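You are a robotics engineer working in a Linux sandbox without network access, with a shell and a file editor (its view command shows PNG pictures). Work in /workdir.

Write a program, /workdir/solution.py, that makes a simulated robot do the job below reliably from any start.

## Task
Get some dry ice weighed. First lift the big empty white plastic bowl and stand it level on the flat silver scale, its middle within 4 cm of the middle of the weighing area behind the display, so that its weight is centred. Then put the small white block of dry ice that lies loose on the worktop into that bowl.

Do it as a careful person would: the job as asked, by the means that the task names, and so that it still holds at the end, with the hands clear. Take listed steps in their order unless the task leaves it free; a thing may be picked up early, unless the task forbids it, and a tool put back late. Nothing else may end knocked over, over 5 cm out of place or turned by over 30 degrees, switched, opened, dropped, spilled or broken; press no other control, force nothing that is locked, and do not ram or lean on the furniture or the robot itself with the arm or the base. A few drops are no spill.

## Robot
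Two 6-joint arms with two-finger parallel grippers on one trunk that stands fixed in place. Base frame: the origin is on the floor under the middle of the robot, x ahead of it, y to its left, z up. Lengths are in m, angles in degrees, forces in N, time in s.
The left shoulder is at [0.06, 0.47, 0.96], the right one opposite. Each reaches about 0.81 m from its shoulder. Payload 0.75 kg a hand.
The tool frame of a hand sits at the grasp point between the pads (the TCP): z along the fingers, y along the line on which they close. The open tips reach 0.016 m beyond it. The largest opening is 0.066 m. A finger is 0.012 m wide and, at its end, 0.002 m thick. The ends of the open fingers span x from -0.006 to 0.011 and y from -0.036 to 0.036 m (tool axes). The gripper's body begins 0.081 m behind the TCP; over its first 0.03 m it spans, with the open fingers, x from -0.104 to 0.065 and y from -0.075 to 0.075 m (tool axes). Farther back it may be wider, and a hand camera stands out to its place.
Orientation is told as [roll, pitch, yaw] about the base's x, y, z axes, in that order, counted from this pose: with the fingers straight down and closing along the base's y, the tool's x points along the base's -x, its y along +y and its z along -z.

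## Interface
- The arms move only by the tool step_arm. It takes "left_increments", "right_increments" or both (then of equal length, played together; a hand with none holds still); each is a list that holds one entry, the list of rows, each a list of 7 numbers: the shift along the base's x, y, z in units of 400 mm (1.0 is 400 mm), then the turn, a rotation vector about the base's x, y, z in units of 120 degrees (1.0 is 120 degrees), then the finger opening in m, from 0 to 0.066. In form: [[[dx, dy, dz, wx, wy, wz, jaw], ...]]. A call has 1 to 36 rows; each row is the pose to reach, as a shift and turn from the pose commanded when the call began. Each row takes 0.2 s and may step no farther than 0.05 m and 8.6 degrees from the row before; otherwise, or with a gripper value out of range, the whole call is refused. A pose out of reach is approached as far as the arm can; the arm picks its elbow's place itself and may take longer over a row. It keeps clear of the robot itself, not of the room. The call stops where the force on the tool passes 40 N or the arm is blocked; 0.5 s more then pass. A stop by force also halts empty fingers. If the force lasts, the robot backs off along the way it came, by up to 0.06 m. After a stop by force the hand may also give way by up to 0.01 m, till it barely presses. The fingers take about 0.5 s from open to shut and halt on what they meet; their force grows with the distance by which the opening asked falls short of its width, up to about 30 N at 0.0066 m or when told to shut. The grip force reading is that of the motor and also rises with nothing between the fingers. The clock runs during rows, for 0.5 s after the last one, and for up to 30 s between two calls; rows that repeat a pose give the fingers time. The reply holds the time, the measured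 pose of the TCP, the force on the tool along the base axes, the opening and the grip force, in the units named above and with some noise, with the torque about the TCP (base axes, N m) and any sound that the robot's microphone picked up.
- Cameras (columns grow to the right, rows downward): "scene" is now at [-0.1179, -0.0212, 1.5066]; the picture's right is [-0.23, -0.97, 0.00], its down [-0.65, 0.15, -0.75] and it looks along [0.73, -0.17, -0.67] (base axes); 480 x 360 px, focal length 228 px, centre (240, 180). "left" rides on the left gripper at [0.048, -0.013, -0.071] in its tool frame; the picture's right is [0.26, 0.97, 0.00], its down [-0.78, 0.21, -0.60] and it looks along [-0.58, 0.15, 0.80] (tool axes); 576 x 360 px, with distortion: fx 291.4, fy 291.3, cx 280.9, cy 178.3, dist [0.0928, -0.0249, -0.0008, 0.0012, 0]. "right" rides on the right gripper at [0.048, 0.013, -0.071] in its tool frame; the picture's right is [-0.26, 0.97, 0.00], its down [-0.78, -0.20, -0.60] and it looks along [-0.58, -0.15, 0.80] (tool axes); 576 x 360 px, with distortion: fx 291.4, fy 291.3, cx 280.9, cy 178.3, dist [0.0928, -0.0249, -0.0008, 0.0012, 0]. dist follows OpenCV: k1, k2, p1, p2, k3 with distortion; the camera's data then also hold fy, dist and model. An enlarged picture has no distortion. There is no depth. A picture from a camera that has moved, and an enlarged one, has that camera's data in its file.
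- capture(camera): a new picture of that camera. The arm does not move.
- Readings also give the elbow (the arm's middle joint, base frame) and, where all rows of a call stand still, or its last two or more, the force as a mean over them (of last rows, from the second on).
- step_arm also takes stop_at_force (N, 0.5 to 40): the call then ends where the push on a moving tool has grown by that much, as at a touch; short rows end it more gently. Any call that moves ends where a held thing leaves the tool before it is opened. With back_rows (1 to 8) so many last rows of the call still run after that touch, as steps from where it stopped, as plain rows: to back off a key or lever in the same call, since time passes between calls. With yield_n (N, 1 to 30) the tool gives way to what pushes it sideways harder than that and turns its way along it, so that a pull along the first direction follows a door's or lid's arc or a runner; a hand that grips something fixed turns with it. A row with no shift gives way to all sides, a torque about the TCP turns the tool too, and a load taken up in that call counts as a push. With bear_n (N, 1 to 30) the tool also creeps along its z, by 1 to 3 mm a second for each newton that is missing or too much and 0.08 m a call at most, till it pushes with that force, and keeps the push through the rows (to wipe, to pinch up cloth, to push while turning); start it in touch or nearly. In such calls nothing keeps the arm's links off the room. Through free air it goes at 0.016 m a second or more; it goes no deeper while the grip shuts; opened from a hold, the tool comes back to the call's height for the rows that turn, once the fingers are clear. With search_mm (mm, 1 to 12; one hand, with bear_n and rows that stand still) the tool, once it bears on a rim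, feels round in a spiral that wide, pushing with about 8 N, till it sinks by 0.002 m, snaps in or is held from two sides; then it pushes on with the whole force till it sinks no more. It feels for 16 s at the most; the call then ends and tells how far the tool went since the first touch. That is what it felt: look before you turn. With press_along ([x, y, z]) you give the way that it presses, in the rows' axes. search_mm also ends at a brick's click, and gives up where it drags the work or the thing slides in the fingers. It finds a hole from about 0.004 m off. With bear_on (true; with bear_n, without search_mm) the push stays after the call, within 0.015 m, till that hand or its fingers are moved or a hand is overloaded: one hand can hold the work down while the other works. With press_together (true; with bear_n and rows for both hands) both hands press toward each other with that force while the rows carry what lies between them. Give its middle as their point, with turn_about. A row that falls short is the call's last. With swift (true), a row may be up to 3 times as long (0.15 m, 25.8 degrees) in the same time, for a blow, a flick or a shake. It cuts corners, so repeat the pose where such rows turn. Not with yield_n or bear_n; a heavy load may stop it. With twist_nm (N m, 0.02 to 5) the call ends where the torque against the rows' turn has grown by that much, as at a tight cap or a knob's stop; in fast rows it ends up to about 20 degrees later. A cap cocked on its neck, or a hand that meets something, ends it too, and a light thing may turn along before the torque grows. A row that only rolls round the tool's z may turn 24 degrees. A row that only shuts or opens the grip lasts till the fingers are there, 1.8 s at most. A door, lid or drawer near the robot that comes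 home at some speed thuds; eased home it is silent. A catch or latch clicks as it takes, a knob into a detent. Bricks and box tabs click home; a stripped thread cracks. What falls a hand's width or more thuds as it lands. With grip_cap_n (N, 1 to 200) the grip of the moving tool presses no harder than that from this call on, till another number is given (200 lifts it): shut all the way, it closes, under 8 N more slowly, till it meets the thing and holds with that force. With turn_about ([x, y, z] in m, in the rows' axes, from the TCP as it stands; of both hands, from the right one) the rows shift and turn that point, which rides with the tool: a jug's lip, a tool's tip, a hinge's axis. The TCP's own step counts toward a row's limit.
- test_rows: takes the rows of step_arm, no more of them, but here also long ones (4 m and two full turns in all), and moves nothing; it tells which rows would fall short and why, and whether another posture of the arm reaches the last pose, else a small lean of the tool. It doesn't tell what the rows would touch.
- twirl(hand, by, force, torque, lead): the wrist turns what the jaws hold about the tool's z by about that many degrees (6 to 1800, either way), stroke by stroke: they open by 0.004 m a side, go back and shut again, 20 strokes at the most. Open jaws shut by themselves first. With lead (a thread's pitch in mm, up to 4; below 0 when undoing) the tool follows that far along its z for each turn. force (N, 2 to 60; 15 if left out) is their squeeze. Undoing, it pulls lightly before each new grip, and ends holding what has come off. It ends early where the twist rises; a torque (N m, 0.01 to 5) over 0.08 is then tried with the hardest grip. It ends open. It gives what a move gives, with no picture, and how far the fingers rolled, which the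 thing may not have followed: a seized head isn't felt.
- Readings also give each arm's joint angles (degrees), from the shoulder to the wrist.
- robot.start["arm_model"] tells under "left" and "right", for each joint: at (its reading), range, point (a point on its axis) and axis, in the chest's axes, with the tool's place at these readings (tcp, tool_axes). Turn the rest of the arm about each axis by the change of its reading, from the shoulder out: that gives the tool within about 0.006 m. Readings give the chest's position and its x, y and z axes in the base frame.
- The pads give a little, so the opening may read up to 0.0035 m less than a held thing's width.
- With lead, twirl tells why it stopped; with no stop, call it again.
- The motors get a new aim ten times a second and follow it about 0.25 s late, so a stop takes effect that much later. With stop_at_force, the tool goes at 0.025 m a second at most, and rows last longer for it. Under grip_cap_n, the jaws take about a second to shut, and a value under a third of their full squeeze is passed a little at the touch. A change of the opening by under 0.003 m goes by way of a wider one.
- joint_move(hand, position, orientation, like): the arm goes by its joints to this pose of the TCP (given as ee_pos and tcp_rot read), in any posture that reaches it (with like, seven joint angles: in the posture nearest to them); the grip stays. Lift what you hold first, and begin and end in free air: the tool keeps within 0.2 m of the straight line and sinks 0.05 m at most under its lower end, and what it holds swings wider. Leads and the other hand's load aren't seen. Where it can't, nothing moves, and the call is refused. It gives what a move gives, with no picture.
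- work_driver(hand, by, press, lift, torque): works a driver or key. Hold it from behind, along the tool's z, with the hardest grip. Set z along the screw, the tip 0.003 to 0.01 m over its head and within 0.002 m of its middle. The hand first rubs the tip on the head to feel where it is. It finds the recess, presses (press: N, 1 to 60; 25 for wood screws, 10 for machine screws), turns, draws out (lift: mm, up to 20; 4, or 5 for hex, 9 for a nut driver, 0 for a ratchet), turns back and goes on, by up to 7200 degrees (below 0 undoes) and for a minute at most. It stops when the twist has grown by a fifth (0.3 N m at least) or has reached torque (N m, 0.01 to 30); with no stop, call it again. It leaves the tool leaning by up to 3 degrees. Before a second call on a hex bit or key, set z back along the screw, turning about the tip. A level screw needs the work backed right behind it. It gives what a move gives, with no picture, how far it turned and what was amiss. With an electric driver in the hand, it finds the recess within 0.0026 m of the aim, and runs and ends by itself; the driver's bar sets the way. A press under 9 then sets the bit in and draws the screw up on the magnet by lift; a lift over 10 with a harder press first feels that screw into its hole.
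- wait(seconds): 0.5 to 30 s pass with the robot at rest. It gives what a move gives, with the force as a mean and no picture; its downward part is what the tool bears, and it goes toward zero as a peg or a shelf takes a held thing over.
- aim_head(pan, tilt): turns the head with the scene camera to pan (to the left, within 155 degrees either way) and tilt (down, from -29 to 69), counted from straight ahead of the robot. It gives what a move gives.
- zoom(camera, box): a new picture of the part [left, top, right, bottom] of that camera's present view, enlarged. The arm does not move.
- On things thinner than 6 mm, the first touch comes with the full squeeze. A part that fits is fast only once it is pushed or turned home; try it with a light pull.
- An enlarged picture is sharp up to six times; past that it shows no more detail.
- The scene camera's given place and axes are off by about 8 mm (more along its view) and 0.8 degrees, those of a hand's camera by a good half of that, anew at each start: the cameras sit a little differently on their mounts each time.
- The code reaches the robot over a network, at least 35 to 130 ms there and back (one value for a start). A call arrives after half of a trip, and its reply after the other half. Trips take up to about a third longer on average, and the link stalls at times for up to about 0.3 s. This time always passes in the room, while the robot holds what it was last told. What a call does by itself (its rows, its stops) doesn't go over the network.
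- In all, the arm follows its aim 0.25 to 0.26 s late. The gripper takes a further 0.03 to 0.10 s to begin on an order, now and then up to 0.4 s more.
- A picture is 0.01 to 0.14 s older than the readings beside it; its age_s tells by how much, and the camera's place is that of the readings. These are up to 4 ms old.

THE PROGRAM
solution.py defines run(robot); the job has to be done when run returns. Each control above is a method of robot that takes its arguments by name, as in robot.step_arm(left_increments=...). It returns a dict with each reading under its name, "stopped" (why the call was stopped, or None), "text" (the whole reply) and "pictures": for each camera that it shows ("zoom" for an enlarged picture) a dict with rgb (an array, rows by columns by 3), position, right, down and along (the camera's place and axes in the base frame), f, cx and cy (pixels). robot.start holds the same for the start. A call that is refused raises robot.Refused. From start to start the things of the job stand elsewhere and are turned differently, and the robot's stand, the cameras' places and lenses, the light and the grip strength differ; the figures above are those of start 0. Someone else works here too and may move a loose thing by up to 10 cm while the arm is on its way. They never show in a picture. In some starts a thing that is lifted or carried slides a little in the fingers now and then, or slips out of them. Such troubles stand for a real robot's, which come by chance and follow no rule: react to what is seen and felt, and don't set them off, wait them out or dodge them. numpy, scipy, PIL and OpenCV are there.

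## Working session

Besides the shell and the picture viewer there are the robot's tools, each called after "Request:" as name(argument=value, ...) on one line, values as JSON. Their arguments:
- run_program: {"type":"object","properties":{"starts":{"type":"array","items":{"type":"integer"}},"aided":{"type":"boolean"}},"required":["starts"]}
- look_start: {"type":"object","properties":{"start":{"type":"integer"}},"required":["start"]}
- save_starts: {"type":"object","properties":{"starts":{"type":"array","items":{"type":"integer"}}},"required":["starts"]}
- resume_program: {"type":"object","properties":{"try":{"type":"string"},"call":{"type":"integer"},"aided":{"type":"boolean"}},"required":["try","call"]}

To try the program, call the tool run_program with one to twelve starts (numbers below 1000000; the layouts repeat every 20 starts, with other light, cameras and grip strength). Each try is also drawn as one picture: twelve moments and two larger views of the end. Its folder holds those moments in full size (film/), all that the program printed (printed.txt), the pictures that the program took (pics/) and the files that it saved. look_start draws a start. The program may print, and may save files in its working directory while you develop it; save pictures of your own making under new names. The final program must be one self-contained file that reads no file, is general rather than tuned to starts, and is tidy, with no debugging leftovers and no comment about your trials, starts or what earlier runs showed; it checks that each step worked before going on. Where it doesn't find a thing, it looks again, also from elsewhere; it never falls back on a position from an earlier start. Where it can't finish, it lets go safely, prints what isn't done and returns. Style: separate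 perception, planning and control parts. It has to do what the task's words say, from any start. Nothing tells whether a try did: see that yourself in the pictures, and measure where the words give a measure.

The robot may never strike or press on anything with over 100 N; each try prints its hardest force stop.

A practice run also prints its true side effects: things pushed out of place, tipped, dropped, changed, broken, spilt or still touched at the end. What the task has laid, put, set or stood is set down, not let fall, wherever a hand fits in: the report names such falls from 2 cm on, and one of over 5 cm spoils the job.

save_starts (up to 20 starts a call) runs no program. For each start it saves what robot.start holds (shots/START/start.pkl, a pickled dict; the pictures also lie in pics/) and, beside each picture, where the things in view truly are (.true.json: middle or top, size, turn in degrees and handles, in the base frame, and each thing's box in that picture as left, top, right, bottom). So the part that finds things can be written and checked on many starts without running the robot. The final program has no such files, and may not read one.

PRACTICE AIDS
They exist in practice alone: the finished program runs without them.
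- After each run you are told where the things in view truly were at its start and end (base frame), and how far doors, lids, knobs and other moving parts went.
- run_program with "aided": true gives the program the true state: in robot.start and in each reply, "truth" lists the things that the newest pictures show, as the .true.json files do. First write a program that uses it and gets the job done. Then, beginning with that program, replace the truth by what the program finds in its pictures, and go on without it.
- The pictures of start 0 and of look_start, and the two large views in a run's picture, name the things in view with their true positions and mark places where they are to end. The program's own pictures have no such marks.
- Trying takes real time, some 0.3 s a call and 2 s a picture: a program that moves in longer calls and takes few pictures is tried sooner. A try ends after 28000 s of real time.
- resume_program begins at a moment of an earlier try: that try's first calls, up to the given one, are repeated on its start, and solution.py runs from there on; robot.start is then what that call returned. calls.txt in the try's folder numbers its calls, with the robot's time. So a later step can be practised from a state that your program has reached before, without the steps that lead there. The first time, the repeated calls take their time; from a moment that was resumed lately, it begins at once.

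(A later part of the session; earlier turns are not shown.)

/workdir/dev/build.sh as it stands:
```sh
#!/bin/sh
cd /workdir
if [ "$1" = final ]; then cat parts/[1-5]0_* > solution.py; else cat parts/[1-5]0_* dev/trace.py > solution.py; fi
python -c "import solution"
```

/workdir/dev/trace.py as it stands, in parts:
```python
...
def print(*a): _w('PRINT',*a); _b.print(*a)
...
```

Request:
run_program(starts=[72,73,74,75,76,77], aided=true)

```text
start 72: the program ran to its end; ended at 108 s after 92 calls; force stops 0; side effects: none; picture: runs/014_start72/film.png
truly, at the start (base frame, m): cooling bowl middle [0.408, -0.281, 0.935], turned -90.0 degrees; digital scale pan top [0.351, -0.022, 0.919], turned 0.0 degrees; dry ice lump middle [0.383, 0.112, 0.911], turned 84.0 degrees; heat dial middle [0.458, -0.284, 1.134], turned to 0.0 degrees (shut 0.0, open 270.0); stir dial middle [0.466, -0.351, 1.134], turned to 0.0 degrees (shut 0.0, open 270.0); glass stopper middle [0.401, -0.433, 1.042], turned -102.0 degrees; hotplate power switch middle [0.528, -0.204, 1.101], turned to -11.0 degrees (shut -11.0, open 11.0); side-arm flask middle [0.422, -0.457, 0.978], turned -102.0 degrees; left hotplate stirrer middle [0.58, -0.286, 1.124], turned -83.0 degrees; glass stopper middle [0.504, -0.097, 1.075], turned 110.0 degrees; pink jack knob middle [0.556, -0.287, 0.991], turned to -0.9 degrees (shut 0.0, open 360.0); digital scale tare button middle [0.406, -0.126, 0.919], slid to -0.0 (shut 0.0, open 0.002); left hotplate cord middle [0.419, -0.183, 0.891]; cork ring middle [0.393, -0.46, 0.915], turned -90.0 degrees; glass stopper middle [0.387, -0.557, 1.004], turned -156.0 degrees; jack crossbar middle [0.567, -0.286, 0.991], slid to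 -0.0 (shut -0.2, open 0.2)
truly, at the end (base frame, m): cooling bowl middle [0.338, -0.018, 0.955], turned -46.0 degrees; digital scale pan top [0.351, -0.022, 0.919], turned 0.0 degrees; dry ice lump middle [0.347, -0.032, 0.934], turned 116.0 degrees; glass stopper middle [0.401, -0.433, 1.042], turned -102.0 degrees; joint clip middle [0.397, -0.433, 1.039], turned -102.0 degrees; glass stopper middle [0.387, -0.557, 1.004], turned -156.0 degrees; stir dial middle [0.466, -0.351, 1.134], turned to 0.0 degrees (shut 0.0, open 270.0); side-arm flask middle [0.422, -0.457, 0.978], turned -102.0 degrees; heat dial middle [0.458, -0.284, 1.134], turned to 0.0 degrees (shut 0.0, open 270.0); side-arm flask middle [0.398, -0.573, 0.947], turned -156.0 degrees; cork ring middle [0.393, -0.46, 0.915], turned -90.0 degrees; flask stopcock middle [0.416, -0.551, 0.937], turned to 0.0 degrees (shut 0.0, open 90.0); flask stopcock middle [0.46, -0.475, 0.948], turned to 0.0 degrees (shut 0.0, open 90.0); cork ring middle [0.369, -0.594, 0.915], turned -90.0 degrees; heat dial middle [0.47, -0.645, 1.08], turned to 0.0 degrees (shut 0.0, open 270.0); hotplate power switch middle [0.551, -0.577, 1.047], turned to -11.0 degrees (shut -11.0, open 11.0)
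truly, parts that move: heat dial turns from 0 (shut) to 270 (open) degrees: 0 at the start, 0 to 0 on the way, 0 at the end; stir dial turns from 0 (shut) to 270 (open) degrees: 0 at the start, 0 to 0 on the way, 0 at the end; hotplate power switch turns from -11 (shut) to 11 (open) degrees: -11 at the start, -11 to -11 on the way, -11 at the end; pink jack knob turns from 0 (shut) to 360 (open) degrees: -0.9 at the start, -0.9 to -0.9 on the way, -0.9 at the end; digital scale tare button slides from 0 (shut) to 2 (open) mm: -0 at the start, -0 to -0 on the way, -0 at the end; jack crossbar slides from -200 (shut) to 200 (open) mm: -0 at the start, -0 to -0 on the way, -0 at the end; stir dial turns from 0 (shut) to 270 (open) degrees: 0 at the start, 0 to 0 on the way, 0 at the end; heat dial turns from 0 (shut) to 270 (open) degrees: 0 at the start, 0 to 0 on the way, 0 at the end
mode ('ice', -0.15) /workdir/runs/014_start72
Looking again, since the left arm stopped: injected: the held thing left the tool.
Done: the bowl stands centred on the scale, with the dry ice in it.

start 73: the program ran to its end; ended at 111 s after 93 calls; force stops 0; side effects: none; picture: runs/014_start73/film.png
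truly, at the start (base frame, m): cooling bowl middle [0.458, -0.231, 0.935], turned -90.0 degrees; digital scale pan top [0.401, 0.028, 0.919], turned 0.0 degrees; dry ice lump middle [0.482, 0.265, 0.911], turned -118.0 degrees; heat dial middle [0.508, -0.234, 1.134], turned to 0.0 degrees (shut 0.0, open 270.0); digital scale middle [0.401, 0.01, 0.91], turned 0.0 degrees; glass stopper middle [0.554, -0.047, 1.075], turned 110.0 degrees; digital scale tare button middle [0.456, -0.076, 0.919], slid to -0.0 (shut 0.0, open 0.002); stir dial middle [0.516, -0.301, 1.134], turned to 0.0 degrees (shut 0.0, open 270.0); joint clip middle [0.558, -0.046, 1.071], turned 110.0 degrees; left hotplate cord middle [0.469, -0.133, 0.891]; glass stopper middle [0.451, -0.383, 1.042], turned -102.0 degrees; joint clip middle [0.447, -0.383, 1.039], turned -102.0 degrees; round flask middle [0.553, -0.042, 0.994], turned 110.0 degrees; left hotplate plug middle [0.268, -0.045, 0.786], turned -90.0 degrees; cork ring middle [0.553, -0.04, 0.915], turned -90.0 degrees; left hotplate stirrer middle [0.63, -0.236, 1.124], turned -83.0 degrees
truly, at the end (base frame, m): cooling bowl middle [0.396, 0.03, 0.955], turned -44.0 degrees; digital scale pan top [0.401, 0.028, 0.919], turned 0.0 degrees; dry ice lump middle [0.399, 0.026, 0.934], turned -87.0 degrees; glass stopper middle [0.451, -0.383, 1.042], turned -102.0 degrees; joint clip middle [0.447, -0.383, 1.039], turned -102.0 degrees; glass stopper middle [0.437, -0.507, 1.004], turned -156.0 degrees; side-arm flask middle [0.472, -0.407, 0.978], turned -102.0 degrees; side-arm flask middle [0.448, -0.523, 0.947], turned -156.0 degrees; stir dial middle [0.516, -0.301, 1.134], turned to 0.0 degrees (shut 0.0, open 270.0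); cork ring middle [0.443, -0.41, 0.915], turned -90.0 degrees; cork ring middle [0.419, -0.544, 0.915], turned -90.0 degrees; flask stopcock middle [0.466, -0.501, 0.937], turned to 0.0 degrees (shut 0.0, open 90.0); heat dial middle [0.52, -0.595, 1.08], turned to 0.0 degrees (shut 0.0, open 270.0); heat dial middle [0.508, -0.234, 1.134], turned to 0.0 degrees (shut 0.0, open 270.0); flask stopcock middle [0.51, -0.425, 0.948], turned to 0.0 degrees (shut 0.0, open 90.0); stir dial middle [0.518, -0.663, 1.08], turned to 0.0 degrees (shut 0.0, open 270.0)
truly, parts that move: heat dial turns from 0 (shut) to 270 (open) degrees: 0 at the start, 0 to 0 on the way, 0 at the end; digital scale tare button slides from 0 (shut) to 2 (open) mm: -0 at the start, -0 to -0 on the way, -0 at the end; stir dial turns from 0 (shut) to 270 (open) degrees: 0 at the start, 0 to 0 on the way, 0 at the end; stir dial turns from 0 (shut) to 270 (open) degrees: 0 at the start, 0 to 0 on the way, 0 at the end; flask stopcock turns from 0 (shut) to 90 (open) degrees: 0 at the start, 0 to 0 on the way, 0 at the end; heat dial turns from 0 (shut) to 270 (open) degrees: 0 at the start, 0 to 0 on the way, 0 at the end; heat dial turns from 0 (shut) to 270 (open) degrees: 0 at the start, 0 to 0 on the way, 0 at the end; stir dial turns from 0 (shut) to 270 (open) degrees: 0 at the start, 0 to 0 on the way, 0 at the end
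mode ('ice', -0.135) /workdir/runs/014_start73
Looking again, since the left hand lost its hold.
Done: the bowl stands centred on the scale, with the dry ice in it.

start 74: the program ran to its end; ended at 113 s after 92 calls; force stops 0; side effects: none; picture: runs/014_start74/film.png
truly, at the start (base frame, m): cooling bowl middle [0.458, -0.231, 0.935], turned -90.0 degrees; digital scale pan top [0.401, 0.028, 0.919], turned 0.0 degrees; dry ice lump middle [0.371, 0.184, 0.911], turned -123.0 degrees; heat dial middle [0.508, -0.234, 1.134], turned to 0.0 degrees (shut 0.0, open 270.0); stir dial middle [0.516, -0.301, 1.134], turned to 0.0 degrees (shut 0.0, open 270.0); glass stopper middle [0.451, -0.383, 1.042], turned -102.0 degrees; digital scale middle [0.401, 0.01, 0.91], turned 0.0 degrees; hotplate power switch middle [0.578, -0.155, 1.101], turned to -11.0 degrees (shut -11.0, open 11.0); glass stopper middle [0.554, -0.048, 1.075], turned 110.0 degrees; joint clip middle [0.558, -0.046, 1.071], turned 110.0 degrees; side-arm flask middle [0.472, -0.407, 0.978], turned -102.0 degrees; left hotplate stirrer middle [0.63, -0.236, 1.124], turned -83.0 degrees; left hotplate cord middle [0.469, -0.133, 0.891]; round flask middle [0.553, -0.042, 0.994], turned 110.0 degrees; pink jack knob middle [0.606, -0.238, 0.991], turned to -0.9 degrees (shut 0.0, open 360.0); cork ring middle [0.443, -0.411, 0.915], turned -90.0 degrees
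truly, at the end (base frame, m): cooling bowl middle [0.395, 0.032, 0.955], turned -29.0 degrees; digital scale pan top [0.401, 0.028, 0.919], turned 0.0 degrees; dry ice lump middle [0.394, 0.039, 0.934], turned 38.0 degrees; glass stopper middle [0.451, -0.383, 1.042], turned -102.0 degrees; joint clip middle [0.447, -0.383, 1.039], turned -102.0 degrees; glass stopper middle [0.437, -0.507, 1.004], turned -156.0 degrees; side-arm flask middle [0.472, -0.407, 0.978], turned -102.0 degrees; side-arm flask middle [0.448, -0.523, 0.947], turned -156.0 degrees; stir dial middle [0.516, -0.301, 1.134], turned to 0.0 degrees (shut 0.0, open 270.0); cork ring middle [0.443, -0.411, 0.915], turned -90.0 degrees; cork ring middle [0.419, -0.544, 0.915], turned -90.0 degrees; flask stopcock middle [0.466, -0.501, 0.937], turned to 0.0 degrees (shut 0.0, open 90.0); heat dial middle [0.52, -0.595, 1.08], turned to 0.0 degrees (shut 0.0, open 270.0); heat dial middle [0.508, -0.234, 1.134], turned to 0.0 degrees (shut 0.0, open 270.0); flask stopcock middle [0.509, -0.425, 0.948], turned to 0.0 degrees (shut 0.0, open 90.0); stir dial middle [0.518, -0.663, 1.08], turned to 0.0 degrees (shut 0.0, open 270.0)
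truly, parts that move: heat dial turns from 0 (shut) to 270 (open) degrees: 0 at the start, 0 to 0 on the way, 0 at the end; stir dial turns from 0 (shut) to 270 (open) degrees: 0 at the start, 0 to 0 on the way, 0 at the end; hotplate power switch turns from -11 (shut) to 11 (open) degrees: -11 at the start, -11 to -11 on the way, -11 at the end; pink jack knob turns from 0 (shut) to 360 (open) degrees: -0.9 at the start, -0.9 to -0.9 on the way, -0.9 at the end; heat dial turns from 0 (shut) to 270 (open) degrees: 0 at the start, 0 to 0 on the way, 0 at the end; heat dial turns from 0 (shut) to 270 (open) degrees: 0 at the start, 0 to 0 on the way, 0 at the end; nitrogen valve turns from 0 (shut) to 180 (open) degrees: 0 at the start, 0 to 0 on the way, 0 at the end; gold jack knob turns from 0 (shut) to 360 (open) degrees: -0.9 at the start, -0.9 to -0.9 on the way, -0.9 at the end
mode ('ice', -0.12) /workdir/runs/014_start74
Looking again, since the left hand lost its hold.
Done: the bowl stands centred on the scale, with the dry ice in it.

start 75: the program ran to its end; ended at 107 s after 86 calls; force stops 0; side effects: none; picture: runs/014_start75/film.png
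truly, at the start (base frame, m): cooling bowl middle [0.408, -0.231, 0.935], turned -90.0 degrees; digital scale pan top [0.351, 0.028, 0.919], turned 0.0 degrees; dry ice lump middle [0.396, 0.238, 0.911], turned 163.0 degrees; heat dial middle [0.458, -0.234, 1.134], turned to 0.0 degrees (shut 0.0, open 270.0); stir dial middle [0.466, -0.301, 1.134], turned to 0.0 degrees (shut 0.0, open 270.0); glass stopper middle [0.401, -0.383, 1.042], turned -102.0 degrees; hotplate power switch middle [0.528, -0.154, 1.101], turned to -11.0 degrees (shut -11.0, open 11.0); digital scale middle [0.351, 0.01, 0.91], turned 0.0 degrees; glass stopper middle [0.504, -0.047, 1.075], turned 110.0 degrees; joint clip middle [0.508, -0.046, 1.071], turned 110.0 degrees; left hotplate stirrer middle [0.58, -0.236, 1.124], turned -83.0 degrees; digital scale tare button middle [0.406, -0.076, 0.919], slid to -0.0 (shut 0.0, open 0.002); round flask middle [0.503, -0.042, 0.994], turned 110.0 degrees; left hotplate cord middle [0.419, -0.133, 0.891]; side-arm flask middle [0.422, -0.407, 0.978], turned -102.0 degrees; pink jack knob middle [0.556, -0.237, 0.991], turned to -0.9 degrees (shut 0.0, open 360.0)
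truly, at the end (base frame, m): cooling bowl middle [0.34, 0.028, 0.955], turned -33.0 degrees; digital scale pan top [0.351, 0.028, 0.919], turned 0.0 degrees; dry ice lump middle [0.341, 0.022, 0.934], turned 143.0 degrees; glass stopper middle [0.401, -0.383, 1.042], turned -102.0 degrees; joint clip middle [0.397, -0.383, 1.039], turned -102.0 degrees; glass stopper middle [0.387, -0.507, 1.004], turned -156.0 degrees; side-arm flask middle [0.422, -0.407, 0.978], turned -102.0 degrees; stir dial middle [0.466, -0.301, 1.134], turned to 0.0 degrees (shut 0.0, open 270.0); side-arm flask middle [0.398, -0.523, 0.947], turned -156.0 degrees; heat dial middle [0.458, -0.234, 1.134], turned to 0.0 degrees (shut 0.0, open 270.0); heat dial middle [0.47, -0.595, 1.08], turned to 0.0 degrees (shut 0.0, open 270.0); cork ring middle [0.393, -0.41, 0.915], turned -90.0 degrees; flask stopcock middle [0.416, -0.501, 0.937], turned to 0.0 degrees (shut 0.0, open 90.0); cork ring middle [0.369, -0.544, 0.915], turned -90.0 degrees; flask stopcock middle [0.46, -0.425, 0.948], turned to 0.0 degrees (shut 0.0, open 90.0); hotplate power switch middle [0.551, -0.527, 1.047], turned to -11.0 degrees (shut -11.0, open 11.0)
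truly, parts that move: heat dial turns from 0 (shut) to 270 (open) degrees: 0 at the start, 0 to 0 on the way, 0 at the end; stir dial turns from 0 (shut) to 270 (open) degrees: 0 at the start, 0 to 0 on the way, 0 at the end; hotplate power switch turns from -11 (shut) to 11 (open) degrees: -11 at the start, -11 to -11 on the way, -11 at the end; digital scale tare button slides from 0 (shut) to 2 (open) mm: -0 at the start, -0 to -0 on the way, -0 at the end; pink jack knob turns from 0 (shut) to 360 (open) degrees: -0.9 at the start, -0.9 to -0.9 on the way, -0.9 at the end; jack crossbar slides from -200 (shut) to 200 (open) mm: -0 at the start, -0 to -0 on the way, -0 at the end; heat dial turns from 0 (shut) to 270 (open) degrees: 0 at the start, 0 to 0 on the way, 0 at the end; flask stopcock turns from 0 (shut) to 90 (open) degrees: 0 at the start, 0 to 0 on the way, 0 at the end
mode ('ice', -0.165) /workdir/runs/014_start75
Looking again, since the left hand lost its hold.
Done: the bowl stands centred on the scale, with the dry ice in it.

start 76: the program ran to its end; ended at 116 s after 94 calls; force stops 0; side effects: none; picture: runs/014_start76/film.png
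truly, at the start (base frame, m): cooling bowl middle [0.408, -0.281, 0.935], turned -90.0 degrees; digital scale pan top [0.351, -0.022, 0.919], turned 0.0 degrees; dry ice lump middle [0.332, 0.112, 0.911], turned -108.0 degrees; heat dial middle [0.458, -0.284, 1.134], turned to 0.0 degrees (shut 0.0, open 270.0); stir dial middle [0.466, -0.351, 1.134], turned to 0.0 degrees (shut 0.0, open 270.0); glass stopper middle [0.401, -0.433, 1.042], turned -102.0 degrees; joint clip middle [0.397, -0.433, 1.039], turned -102.0 degrees; hotplate power switch middle [0.528, -0.204, 1.101], turned to -11.0 degrees (shut -11.0, open 11.0); left hotplate stirrer middle [0.58, -0.286, 1.124], turned -83.0 degrees; glass stopper middle [0.504, -0.097, 1.075], turned 110.0 degrees; side-arm flask middle [0.422, -0.457, 0.978], turned -102.0 degrees; pink jack knob middle [0.556, -0.287, 0.991], turned to -0.9 degrees (shut 0.0, open 360.0); digital scale tare button middle [0.406, -0.126, 0.919], slid to -0.0 (shut 0.0, open 0.002); jack crossbar middle [0.567, -0.286, 0.991], slid to -0.0 (shut -0.2, open 0.2); left hotplate cord middle [0.419, -0.183, 0.891]; glass stopper middle [0.387, -0.557, 1.004], turned -156.0 degrees
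truly, at the end (base frame, m): cooling bowl middle [0.34, -0.027, 0.955], turned -47.0 degrees; digital scale pan top [0.351, -0.022, 0.919], turned 0.0 degrees; dry ice lump middle [0.338, -0.027, 0.934], turned -88.0 degrees; glass stopper middle [0.401, -0.433, 1.042], turned -102.0 degrees; joint clip middle [0.397, -0.433, 1.039], turned -102.0 degrees; glass stopper middle [0.387, -0.557, 1.004], turned -156.0 degrees; stir dial middle [0.466, -0.351, 1.134], turned to 0.0 degrees (shut 0.0, open 270.0); side-arm flask middle [0.422, -0.457, 0.978], turned -102.0 degrees; heat dial middle [0.458, -0.284, 1.134], turned to 0.0 degrees (shut 0.0, open 270.0); side-arm flask middle [0.398, -0.573, 0.947], turned -156.0 degrees; cork ring middle [0.393, -0.46, 0.915], turned -90.0 degrees; flask stopcock middle [0.416, -0.551, 0.937], turned to 0.0 degrees (shut 0.0, open 90.0); flask stopcock middle [0.46, -0.475, 0.948], turned to 0.0 degrees (shut 0.0, open 90.0); cork ring middle [0.369, -0.594, 0.915], turned -90.0 degrees; heat dial middle [0.47, -0.645, 1.08], turned to 0.0 degrees (shut 0.0, open 270.0); hotplate power switch middle [0.551, -0.577, 1.047], turned to -11.0 degrees (shut -11.0, open 11.0)
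truly, parts that move: heat dial turns from 0 (shut) to 270 (open) degrees: 0 at the start, 0 to 0 on the way, 0 at the end; stir dial turns from 0 (shut) to 270 (open) degrees: 0 at the start, 0 to 0 on the way, 0 at the end; hotplate power switch turns from -11 (shut) to 11 (open) degrees: -11 at the start, -11 to -11 on the way, -11 at the end; pink jack knob turns from 0 (shut) to 360 (open) degrees: -0.9 at the start, -0.9 to -0.9 on the way, -0.9 at the end; digital scale tare button slides from 0 (shut) to 2 (open) mm: -0 at the start, -0 to -0 on the way, -0 at the end; jack crossbar slides from -200 (shut) to 200 (open) mm: -0 at the start, -0 to -0 on the way, -0 at the end; stir dial turns from 0 (shut) to 270 (open) degrees: 0 at the start, 0 to 0 on the way, 0 at the end; heat dial turns from 0 (shut) to 270 (open) degrees: 0 at the start, 0 to 0 on the way, 0 at the end
mode ('ice', -0.15) /workdir/runs/014_start76
Looking again, since the left arm stopped: injected: the held thing left the tool.
Done: the bowl stands centred on the scale, with the dry ice in it.

start 77: the program ran to its end; ended at 117 s after 91 calls; force stops 0; side effects: none; picture: runs/014_start77/film.png
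truly, at the start (base frame, m): cooling bowl middle [0.458, -0.281, 0.935], turned -90.0 degrees; digital scale pan top [0.401, -0.022, 0.919], turned 0.0 degrees; dry ice lump middle [0.372, 0.263, 0.911], turned -103.0 degrees; heat dial middle [0.508, -0.284, 1.134], turned to 0.0 degrees (shut 0.0, open 270.0); digital scale middle [0.401, -0.04, 0.91], turned 0.0 degrees; glass stopper middle [0.554, -0.098, 1.075], turned 110.0 degrees; digital scale tare button middle [0.456, -0.126, 0.919], slid to -0.0 (shut 0.0, open 0.002); joint clip middle [0.558, -0.096, 1.071], turned 110.0 degrees; left hotplate cord middle [0.469, -0.183, 0.891]; round flask middle [0.553, -0.092, 0.994], turned 110.0 degrees; left hotplate plug middle [0.268, -0.095, 0.786], turned -90.0 degrees; glass stopper middle [0.451, -0.433, 1.042], turned -102.0 degrees; joint clip middle [0.447, -0.433, 1.039], turned -102.0 degrees; cork ring middle [0.553, -0.09, 0.915], turned -90.0 degrees; glass stopper middle [0.516, 0.771, 1.026], turned -90.0 degrees; left hotplate stirrer middle [0.63, -0.286, 1.124], turned -83.0 degrees
truly, at the end (base frame, m): cooling bowl middle [0.389, -0.027, 0.955], turned -46.0 degrees; digital scale pan top [0.401, -0.022, 0.919], turned 0.0 degrees; dry ice lump middle [0.383, -0.023, 0.934], turned -81.0 degrees; glass stopper middle [0.451, -0.433, 1.042], turned -102.0 degrees; joint clip middle [0.447, -0.433, 1.039], turned -102.0 degrees; glass stopper middle [0.437, -0.557, 1.004], turned -156.0 degrees; stir dial middle [0.516, -0.351, 1.134], turned to 0.0 degrees (shut 0.0, open 270.0); side-arm flask middle [0.472, -0.457, 0.978], turned -102.0 degrees; heat dial middle [0.508, -0.284, 1.134], turned to 0.0 degrees (shut 0.0, open 270.0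); side-arm flask middle [0.448, -0.573, 0.947], turned -156.0 degrees; cork ring middle [0.443, -0.461, 0.915], turned -90.0 degrees; flask stopcock middle [0.466, -0.551, 0.937], turned to 0.0 degrees (shut 0.0, open 90.0); cork ring middle [0.419, -0.594, 0.915], turned -90.0 degrees; flask stopcock middle [0.509, -0.475, 0.948], turned to 0.0 degrees (shut 0.0, open 90.0); heat dial middle [0.52, -0.645, 1.08], turned to 0.0 degrees (shut 0.0, open 270.0); stir dial middle [0.518, -0.713, 1.08], turned to 0.0 degrees (shut 0.0, open 270.0)
truly, parts that move: heat dial turns from 0 (shut) to 270 (open) degrees: 0 at the start, 0 to 0 on the way, 0 at the end; digital scale tare button slides from 0 (shut) to 2 (open) mm: -0 at the start, -0 to -0 on the way, -0 at the end; pink jack knob turns from 0 (shut) to 360 (open) degrees: -0.9 at the start, -0.9 to -0.9 on the way, -0.9 at the end; heat dial turns from 0 (shut) to 270 (open) degrees: 0 at the start, 0 to 0 on the way, 0 at the end; flask stopcock turns from 0 (shut) to 90 (open) degrees: 0 at the start, 0 to 0 on the way, 0 at the end; heat dial turns from 0 (shut) to 270 (open) degrees: 0 at the start, 0 to 0 on the way, 0 at the end; stir dial turns from 0 (shut) to 270 (open) degrees: 0 at the start, 0 to 0 on the way, 0 at the end; nitrogen valve turns from 0 (shut) to 180 (open) degrees: 0 at the start, 0 to 0 on the way, 0 at the end
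mode ('ice', -0.135) /workdir/runs/014_start77
Looking again, since the left hand lost its hold.
Done: the bowl stands centred on the scale, with the dry ice in it.
```

```bash
cd /workdir && for s in 72 73 74 75 76 77; do echo == $s; sed -n '/INJECT/,$p' runs/014_start$s/trace.txt | grep -E "INJECT|plan_bowl|PRINT|plan_ice_pick|plan_lookout|_find_loose|^[0-9]+ (fly|let_go|set_down|release|back_off)" | grep -v " pic " | cut -c1-210 | head -12; done; cat runs/014_start72/printed.txt | head
```

```text
== 72
INJECT drop ice row 0
57 fly l 59.0 [0.38, 0.1125, 0.9169] [-1.2, -20.7, -98.8] F [2.3, -2.9, 0.8] w 0.0199 32.1 ([0.338, -0.018, 0.955], 1) ([0.381, 0.113, 0.911], 1) 
PRINT Looking again, since the left arm stopped: injected: the held thing left the tool.
58 fly l 59.8 [0.3834, 0.1108, 0.9174] [-0.1, -21.0, -98.8] F [1.6, -0.3, -0.8] w 0.0199 32.9 ([0.338, -0.018, 0.955], 1) ([0.384, 0.111, 0.912], 0) 
59 set_down l 60.5 [0.382, 0.111, 0.9181] [-0.5, -21.0, -98.9] F [-1.5, -0.2, -6.3] w 0.0199 33.0 ([0.338, -0.018, 0.955], 1) ([0.383, 0.111, 0.912], 0) 
60 set_down l 61.3 [0.3836, 0.1091, 0.9246] [0.1, -21.4, -99.5] F [0.7, -0.6, -9.0] w 0.0199 32.6 ([0.338, -0.018, 0.955], 1) ([0.385, 0.109, 0.919], 1) 
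61 set_down l 62.3 [0.3845, 0.1086, 0.9224] [0.6, -21.7, -99.5] F [8.4, -7.7, 1.9] w 0.0199 33.2 ([0.338, -0.018, 0.955], 1) ([0.386, 0.109, 0.917], 1) stopped in row 3 (left hand): the force on the tool change
62 set_down l 64.3 [0.384, 0.1073, 0.9148] [1.5, -22.9, -99.5] F [-6.6, 4.4, -3.5] w 0.0199 32.3 ([0.338, -0.018, 0.955], 1) ([0.386, 0.107, 0.911], 0) stopped in row 7 (left hand): the force on the tool change
63 release l 66.0 [0.384, 0.1074, 0.9148] [1.6, -22.9, -99.5] F [1.2, -1.3, 1.4] w 0.0451 0.1 ([0.338, -0.018, 0.955], 1) ([0.386, 0.107, 0.911], 0) 
64 fly l 67.8 [0.3852, 0.1323, 0.9709] [-0.4, -21.9, -99.0] F [0.2, -1.5, -8.1] w 0.0451 0.1 ([0.338, -0.018, 0.955], 1) ([0.386, 0.107, 0.911], 0) 
   _find_loose_ice P([380, 102, 900] yaw 79 tilt 0.0)
   plan_ice_pick IcePlan(left q2 p-35 r0 cl 26)
== 73
INJECT drop ice row 16
63 fly l 69.2 [0.4416, 0.1559, 1.0368] [-6.1, 1.2, 52.6] F [-2.6, 2.9, -4.5] w 0.0001 25.6 ([0.396, 0.03, 0.955], 1) ([0.44, 0.158, 0.911], 0)  ('heard', 'thud')
PRINT Looking again, since the left hand lost its hold.
64 release l 70.5 [0.441, 0.1544, 1.0374] [-6.2, 1.1, 52.5] F [-3.3, 2.8, -5.5] w 0.025 0.0 ([0.396, 0.03, 0.955], 1) ([0.44, 0.158, 0.911], 0) 
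65 fly l 72.3 [0.4399, 0.1557, 1.1003] [-11.2, 1.0, 52.4] F [7.0, -5.3, 0.6] w 0.025 0.1 ([0.396, 0.03, 0.955], 1) ([0.44, 0.158, 0.911], 0) 
   _find_loose_ice P([451, 149, 900] yaw 50 tilt 0.0)
   plan_ice_pick IcePlan(left q0 p28 r-8 cl 26)
   plan_ice_pick IcePlan(left q0 p28 r-8 cl 26)
80 fly l 95.2 [0.4002, 0.0241, 1.0635] [-10.9, 17.1, 90.3] F [-7.3, 10.2, -3.3] w 0.0199 32.9 ([0.396, 0.03, 0.955], 1) ([0.404, 0.025, 1.047], 16) 
84 set_down l 97.9 [0.3942, 0.0209, 0.9682] [-2.0, 8.7, 91.7] F [-13.5, 16.3, -5.7] w 0.0199 33.5 ([0.396, 0.03, 0.955], 1) ([0.396, 0.024, 0.953], 21) 
85 set_down l 99.1 [0.395, 0.0206, 0.9662] [-2.1, 8.6, 91.7] F [-11.1, 12.9, -7.0] w 0.0199 32.6 ([0.396, 0.03, 0.955], 1) ([0.397, 0.024, 0.951], 21) stopped in row 3 (left hand): the force on the tool changed
86 set_down l 101.2 [0.3951, 0.0206, 0.9591] [-2.1, 8.6, 91.8] F [-12.6, 17.1, -6.3] w 0.02 33.0 ([0.396, 0.03, 0.955], 1) ([0.397, 0.023, 0.943], 20) stopped in row 8 (left hand): the force on the tool changed
== 74
INJECT drop ice row 11
61 fly l 69.3 [0.3834, 0.1539, 1.0544] [-2.3, 23.1, 64.4] F [-13.4, 9.9, -7.9] w 0.0 15.4 ([0.395, 0.031, 0.955], 1) ([0.4, 0.263, 0.911], 0)  ('heard', 'thud')
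PRINT Looking again, since the left hand lost its hold.
62 release l 70.7 [0.3835, 0.1537, 1.0546] [-2.3, 23.1, 64.4] F [-4.1, 4.2, -1.1] w 0.0251 0.0 ([0.395, 0.031, 0.955], 1) ([0.4, 0.263, 0.911], 0) 
63 fly l 72.5 [0.3915, 0.1737, 1.1205] [-2.8, 23.2, 64.0] F [-17.4, 9.3, -12.1] w 0.0251 0.0 ([0.395, 0.031, 0.955], 1) ([0.4, 0.263, 0.911], 0) 
   _find_loose_ice P([392, 279, 900] yaw 56 tilt 0.0)
   plan_ice_pick IcePlan(left q0 p0 r0 cl 31)
   plan_ice_pick IcePlan(left q0 p0 r0 cl 31)
77 fly l 95.7 [0.395, 0.0361, 1.0437] [-14.7, 0.0, 35.9] F [-12.6, 17.6, -7.3] w 0.0202 21.3 ([0.395, 0.031, 0.955], 1) ([0.391, 0.024, 1.039], 18) 
81 set_down l 98.6 [0.3955, 0.0543, 0.9509] [0.7, 0.0, 36.2] F [-18.3, 22.8, -7.2] w 0.0202 20.7 ([0.395, 0.031, 0.955], 1) ([0.391, 0.044, 0.943], 2) 
82 set_down l 99.3 [0.3982, 0.051, 0.9519] [0.4, 0.0, 36.2] F [-18.4, 23.2, -7.6] w 0.0202 21.0 ([0.395, 0.031, 0.955], 1) ([0.394, 0.041, 0.944], 3) 
83 set_down l 100.4 [0.3983, 0.051, 0.9522] [0.4, -0.1, 36.2] F [-14.6, 20.3, -8.3] w 0.0202 21.6 ([0.395, 0.031, 0.955], 1) ([0.394, 0.041, 0.945], 3) stopped in row 3 (left hand): the force on the tool change
== 75
INJECT drop ice row 11
57 fly l 63.8 [0.3881, 0.1824, 1.0282] [-1.5, -1.3, -26.4] F [9.2, -8.2, 2.7] w 0.0001 22.7 ([0.34, 0.028, 0.955], 1) ([0.384, 0.189, 0.911], 0) 
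PRINT Looking again, since the left hand lost its hold.
58 release l 65.2 [0.3881, 0.1823, 1.0285] [-1.5, -1.4, -26.4] F [1.1, 0.0, -5.1] w 0.025 0.0 ([0.34, 0.028, 0.955], 1) ([0.384, 0.189, 0.911], 0) 
59 fly l 67.0 [0.3855, 0.1846, 1.1093] [-1.8, -2.6, -26.6] F [-13.7, 11.3, -11.6] w 0.025 0.0 ([0.34, 0.028, 0.955], 1) ([0.384, 0.189, 0.911], 0) 
   _find_loose_ice P([381, 200, 900] yaw -20 tilt 0.0)
   plan_ice_pick IcePlan(left q3 p-14 r0 cl 30)
   plan_ice_pick IcePlan(left q3 p-14 r0 cl 30)
74 fly l 91.0 [0.3403, 0.0217, 1.0522] [7.4, -8.7, -131.2] F [-12.4, 19.9, -11.1] w 0.0343 30.4 ([0.34, 0.028, 0.955], 1) ([0.341, 0.029, 1.047], 6) 
78 set_down l 94.2 [0.3412, 0.0138, 0.9559] [0.3, -4.2, -130.2] F [3.3, -3.3, 5.7] w 0.0343 30.4 ([0.34, 0.028, 0.955], 1) ([0.342, 0.022, 0.951], 10) 
79 set_down l 96.0 [0.3408, 0.0138, 0.9413] [-0.1, -4.1, -130.1] F [-10.5, 17.7, -5.7] w 0.0343 30.2 ([0.34, 0.028, 0.955], 1) ([0.341, 0.021, 0.937], 10) stopped in row 6 (left hand): the force on the tool cha
80 release l 97.4 [0.3404, 0.0138, 0.9455] [-0.3, -3.9, -130.1] F [-12.9, 20.9, -6.3] w 0.0484 0.0 ([0.34, 0.028, 0.955], 1) ([0.341, 0.022, 0.934], 1) 
== 76
INJECT drop ice row 0
59 fly l 63.8 [0.3299, 0.1101, 0.9256] [-1.5, -27.2, -104.8] F [0.9, -1.5, 1.1] w 0.0198 21.6 ([0.34, -0.027, 0.955], 1) ([0.33, 0.113, 0.911], 4) 
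PRINT Looking again, since the left arm stopped: injected: the held thing left the tool.
60 fly l 64.7 [0.3336, 0.1069, 0.9268] [-0.1, -28.1, -105.1] F [5.6, -4.6, -0.5] w 0.0198 22.2 ([0.34, -0.027, 0.955], 1) ([0.334, 0.11, 0.913], 3) 
61 set_down l 65.4 [0.3336, 0.1079, 0.9266] [-0.6, -27.8, -104.2] F [5.0, -4.5, -7.1] w 0.0198 22.1 ([0.34, -0.027, 0.955], 1) ([0.334, 0.111, 0.912], 3) 
62 set_down l 66.2 [0.3329, 0.1087, 0.9345] [0.1, -27.9, -104.8] F [5.8, -5.6, -4.9] w 0.0198 22.0 ([0.34, -0.027, 0.955], 1) ([0.333, 0.112, 0.92], 3) 
63 set_down l 67.2 [0.3344, 0.1076, 0.9347] [0.9, -28.2, -105.3] F [7.2, -6.3, 3.1] w 0.0198 22.5 ([0.34, -0.027, 0.955], 1) ([0.335, 0.111, 0.92], 2) stopped in row 1 (left hand): the force on the tool changed
64 set_down l 69.3 [0.3329, 0.1061, 0.9237] [1.4, -29.2, -105.3] F [-6.2, 5.2, -3.0] w 0.0198 21.7 ([0.34, -0.027, 0.955], 1) ([0.333, 0.108, 0.911], 1) stopped in row 8 (left hand): the force on the tool chang
65 release l 70.8 [0.3317, 0.1077, 0.9235] [0.9, -28.8, -105.2] F [-7.6, 4.8, -3.1] w 0.0451 0.1 ([0.34, -0.027, 0.955], 1) ([0.333, 0.109, 0.911], 0) 
66 fly l 72.5 [0.3373, 0.1357, 0.9759] [-1.2, -28.0, -104.4] F [-1.0, -0.2, -9.3] w 0.0451 0.0 ([0.34, -0.027, 0.955], 1) ([0.333, 0.109, 0.911], 0) 
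   _find_loose_ice P([329, 117, 900] yaw 74 tilt 0.0)
   plan_ice_pick IcePlan(left q0 p35 r0 cl 25)
== 77
INJECT drop ice row 18
61 fly l 71.2 [0.3772, 0.103, 1.0451] [12.4, 7.8, -155.6] F [-10.7, 13.3, -8.5] w 0.0002 25.6 ([0.389, -0.027, 0.955], 1) ([0.387, 0.1, 0.911], 0)  ('heard', 'thud')
PRINT Looking again, since the left hand lost its hold.
62 release l 72.6 [0.3767, 0.1023, 1.0452] [12.4, 7.6, -155.9] F [-4.2, 4.0, 0.5] w 0.025 0.2 ([0.389, -0.027, 0.955], 1) ([0.387, 0.1, 0.911], 0) 
63 fly l 74.4 [0.3678, 0.1091, 1.1025] [11.3, 7.2, -155.9] F [-4.0, 4.3, -8.9] w 0.025 0.1 ([0.389, -0.027, 0.955], 1) ([0.387, 0.1, 0.911], 0) 
   _find_loose_ice P([388, 105, 900] yaw 55 tilt 0.0)
   plan_ice_pick IcePlan(left q0 p42 r0 cl 17)
   plan_ice_pick IcePlan(left q0 p42 r0 cl 17)
77 fly l 99.5 [0.3817, -0.0233, 1.0543] [-7.8, 27.6, 91.7] F [-4.4, 7.3, -0.6] w 0.02 33.1 ([0.389, -0.027, 0.955], 1) ([0.383, -0.025, 1.045], 16) 
81 set_down l 102.3 [0.3816, -0.0237, 0.966] [-0.1, 12.6, 94.8] F [-16.8, 24.3, -8.1] w 0.02 33.5 ([0.389, -0.027, 0.955], 1) ([0.382, -0.023, 0.957], 29) 
82 set_down l 103.5 [0.3814, -0.0235, 0.9697] [-0.1, 12.6, 94.7] F [-17.0, 24.6, -8.6] w 0.02 33.4 ([0.389, -0.027, 0.955], 1) ([0.382, -0.023, 0.961], 29) stopped in row 3 (left hand): the force on the tool ch
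83 set_down l 105.0 [0.382, -0.0233, 0.9631] [-0.2, 12.4, 94.8] F [-13.8, 19.5, -8.6] w 0.02 33.1 ([0.389, -0.027, 0.955], 1) ([0.383, -0.022, 0.955], 30) stopped in row 5 (left hand): the force on the tool cha
mode ('ice', -0.15) /workdir/runs/014_start72
Looking again, since the left arm stopped: injected: the held thing left the tool.
Done: the bowl stands centred on the scale, with the dry ice in it.
```

```bash
cd /workdir && for d in runs/01[234]_*; do echo -n "${d##*/}: "; grep -E "^[0-9]+ (set_down|release)" $d/trace.txt | python -c "
import sys,re
L=sys.stdin.read().splitlines()
o=[]
for a,b in zip(L,L[1:]):
    if 'set_down' in a and 'release' in b:
        f=lambda s:re.findall(r'\(\[(.*?)\], (\d+)\)',s)
        w=float(re.search(r' w (\S+)',a)[1]); A,B=f(a),f(b)
        if len(A)<2 or len(B)<2: o.append('?'); continue
        k=0 if w<0.018 else 1
        z=lambda X:float(X[k][0].split(',')[2])
        o.append('%s dz %.0f tilt %s->%s F%s'%('BI'[k],1000*(z(A)-z(B)),A[k][1],B[k][1],re.search(r'F \[.*?, .*?, (.*?)\]',a)[1]))
print(' | '.join(o))"; done
```

```text
012_start60: B dz 20 tilt 19->0 F19.6 | B dz 0 tilt 1->1 F-3.6 | I dz 10 tilt 9->1 F6.5
012_start61: B dz 2 tilt 1->1 F-3.8 | I dz 11 tilt 24->1 F6.4
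012_start62: B dz 6 tilt 22->4 F14.3 | B dz 13 tilt 3->1 F-4.0 | I dz 0 tilt 1->1 F-6.1
012_start63: B dz 20 tilt 21->1 F12.1 | B dz 4 tilt 1->1 F-5.8 | I dz 9 tilt 22->1 F-2.6
012_start64: B dz 6 tilt 5->1 F-3.3 | I dz 1 tilt 6->1 F12.1
012_start65: B dz 1 tilt 1->1 F-5.5 | I dz 6 tilt 6->1 F-5.8
013_start66: B dz 0 tilt 1->1 F-4.4 | I dz 6 tilt 13->1 F-5.4
013_start67: B dz 10 tilt 9->1 F-5.2 | I dz 6 tilt 19->1 F8.0
013_start68: I dz 0 tilt 0->0 F-2.9 | B dz 6 tilt 5->1 F-3.4 | I dz 2 tilt 7->1 F-6.5
013_start69: B dz 2 tilt 2->1 F-4.8 | I dz 4 tilt 2->1 F6.2
013_start70: I dz 2 tilt 3->0 F-2.8 | B dz 0 tilt 1->1 F-5.5
013_start71: I dz 6 tilt 0->0 F-4.9 | B dz 1 tilt 5->1 F-4.2 | B dz 4 tilt 2->1 F-4.1
014_start72: B dz 3 tilt 3->1 F-3.3 | I dz 0 tilt 0->0 F-3.5 | I dz 7 tilt 18->1 F-5.2
014_start73: B dz 0 tilt 1->1 F-3.1 | I dz 9 tilt 20->1 F-6.3
014_start74: B dz 0 tilt 1->1 F-4.2 | I dz 2 tilt 3->1 F6.9
014_start75: B dz 7 tilt 3->1 F-5.0 | I dz 3 tilt 10->1 F-5.7
014_start76: B dz 5 tilt 4->1 F-4.3 | I dz 0 tilt 1->0 F-3.0 | I dz 9 tilt 16->1 F-7.6
014_start77: B dz 3 tilt 3->1 F-3.8 | I dz 9 tilt 30->1 F5.1
```

```bash
cd /workdir && dev/build.sh final && wc -l solution.py && awk 'length>120' solution.py | wc -l && grep -nE "open\(|pickle|truth|print\(" solution.py; md5sum solution.py
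```

```text
1405 solution.py
0
482:        self.solid = np.where(seen, self._footprint(seen & coloured & ~glare), self.solid)
483:        self.glass = np.where(seen, self._footprint(seen & ndimage.binary_closing(faint, np.ones((7, 7)))), self.glass)
487:    def _footprint(mask):
1213:                print(f"Looking again, since {mishap}.")
1399:        print("Done: the bowl stands centred on the scale, with the dry ice in it.")
1405:        print(f"Not done, since {stuck}: {', '.join(left)}.")
93985d85929da5394ec6cccafb6c1c7c  solution.py
```

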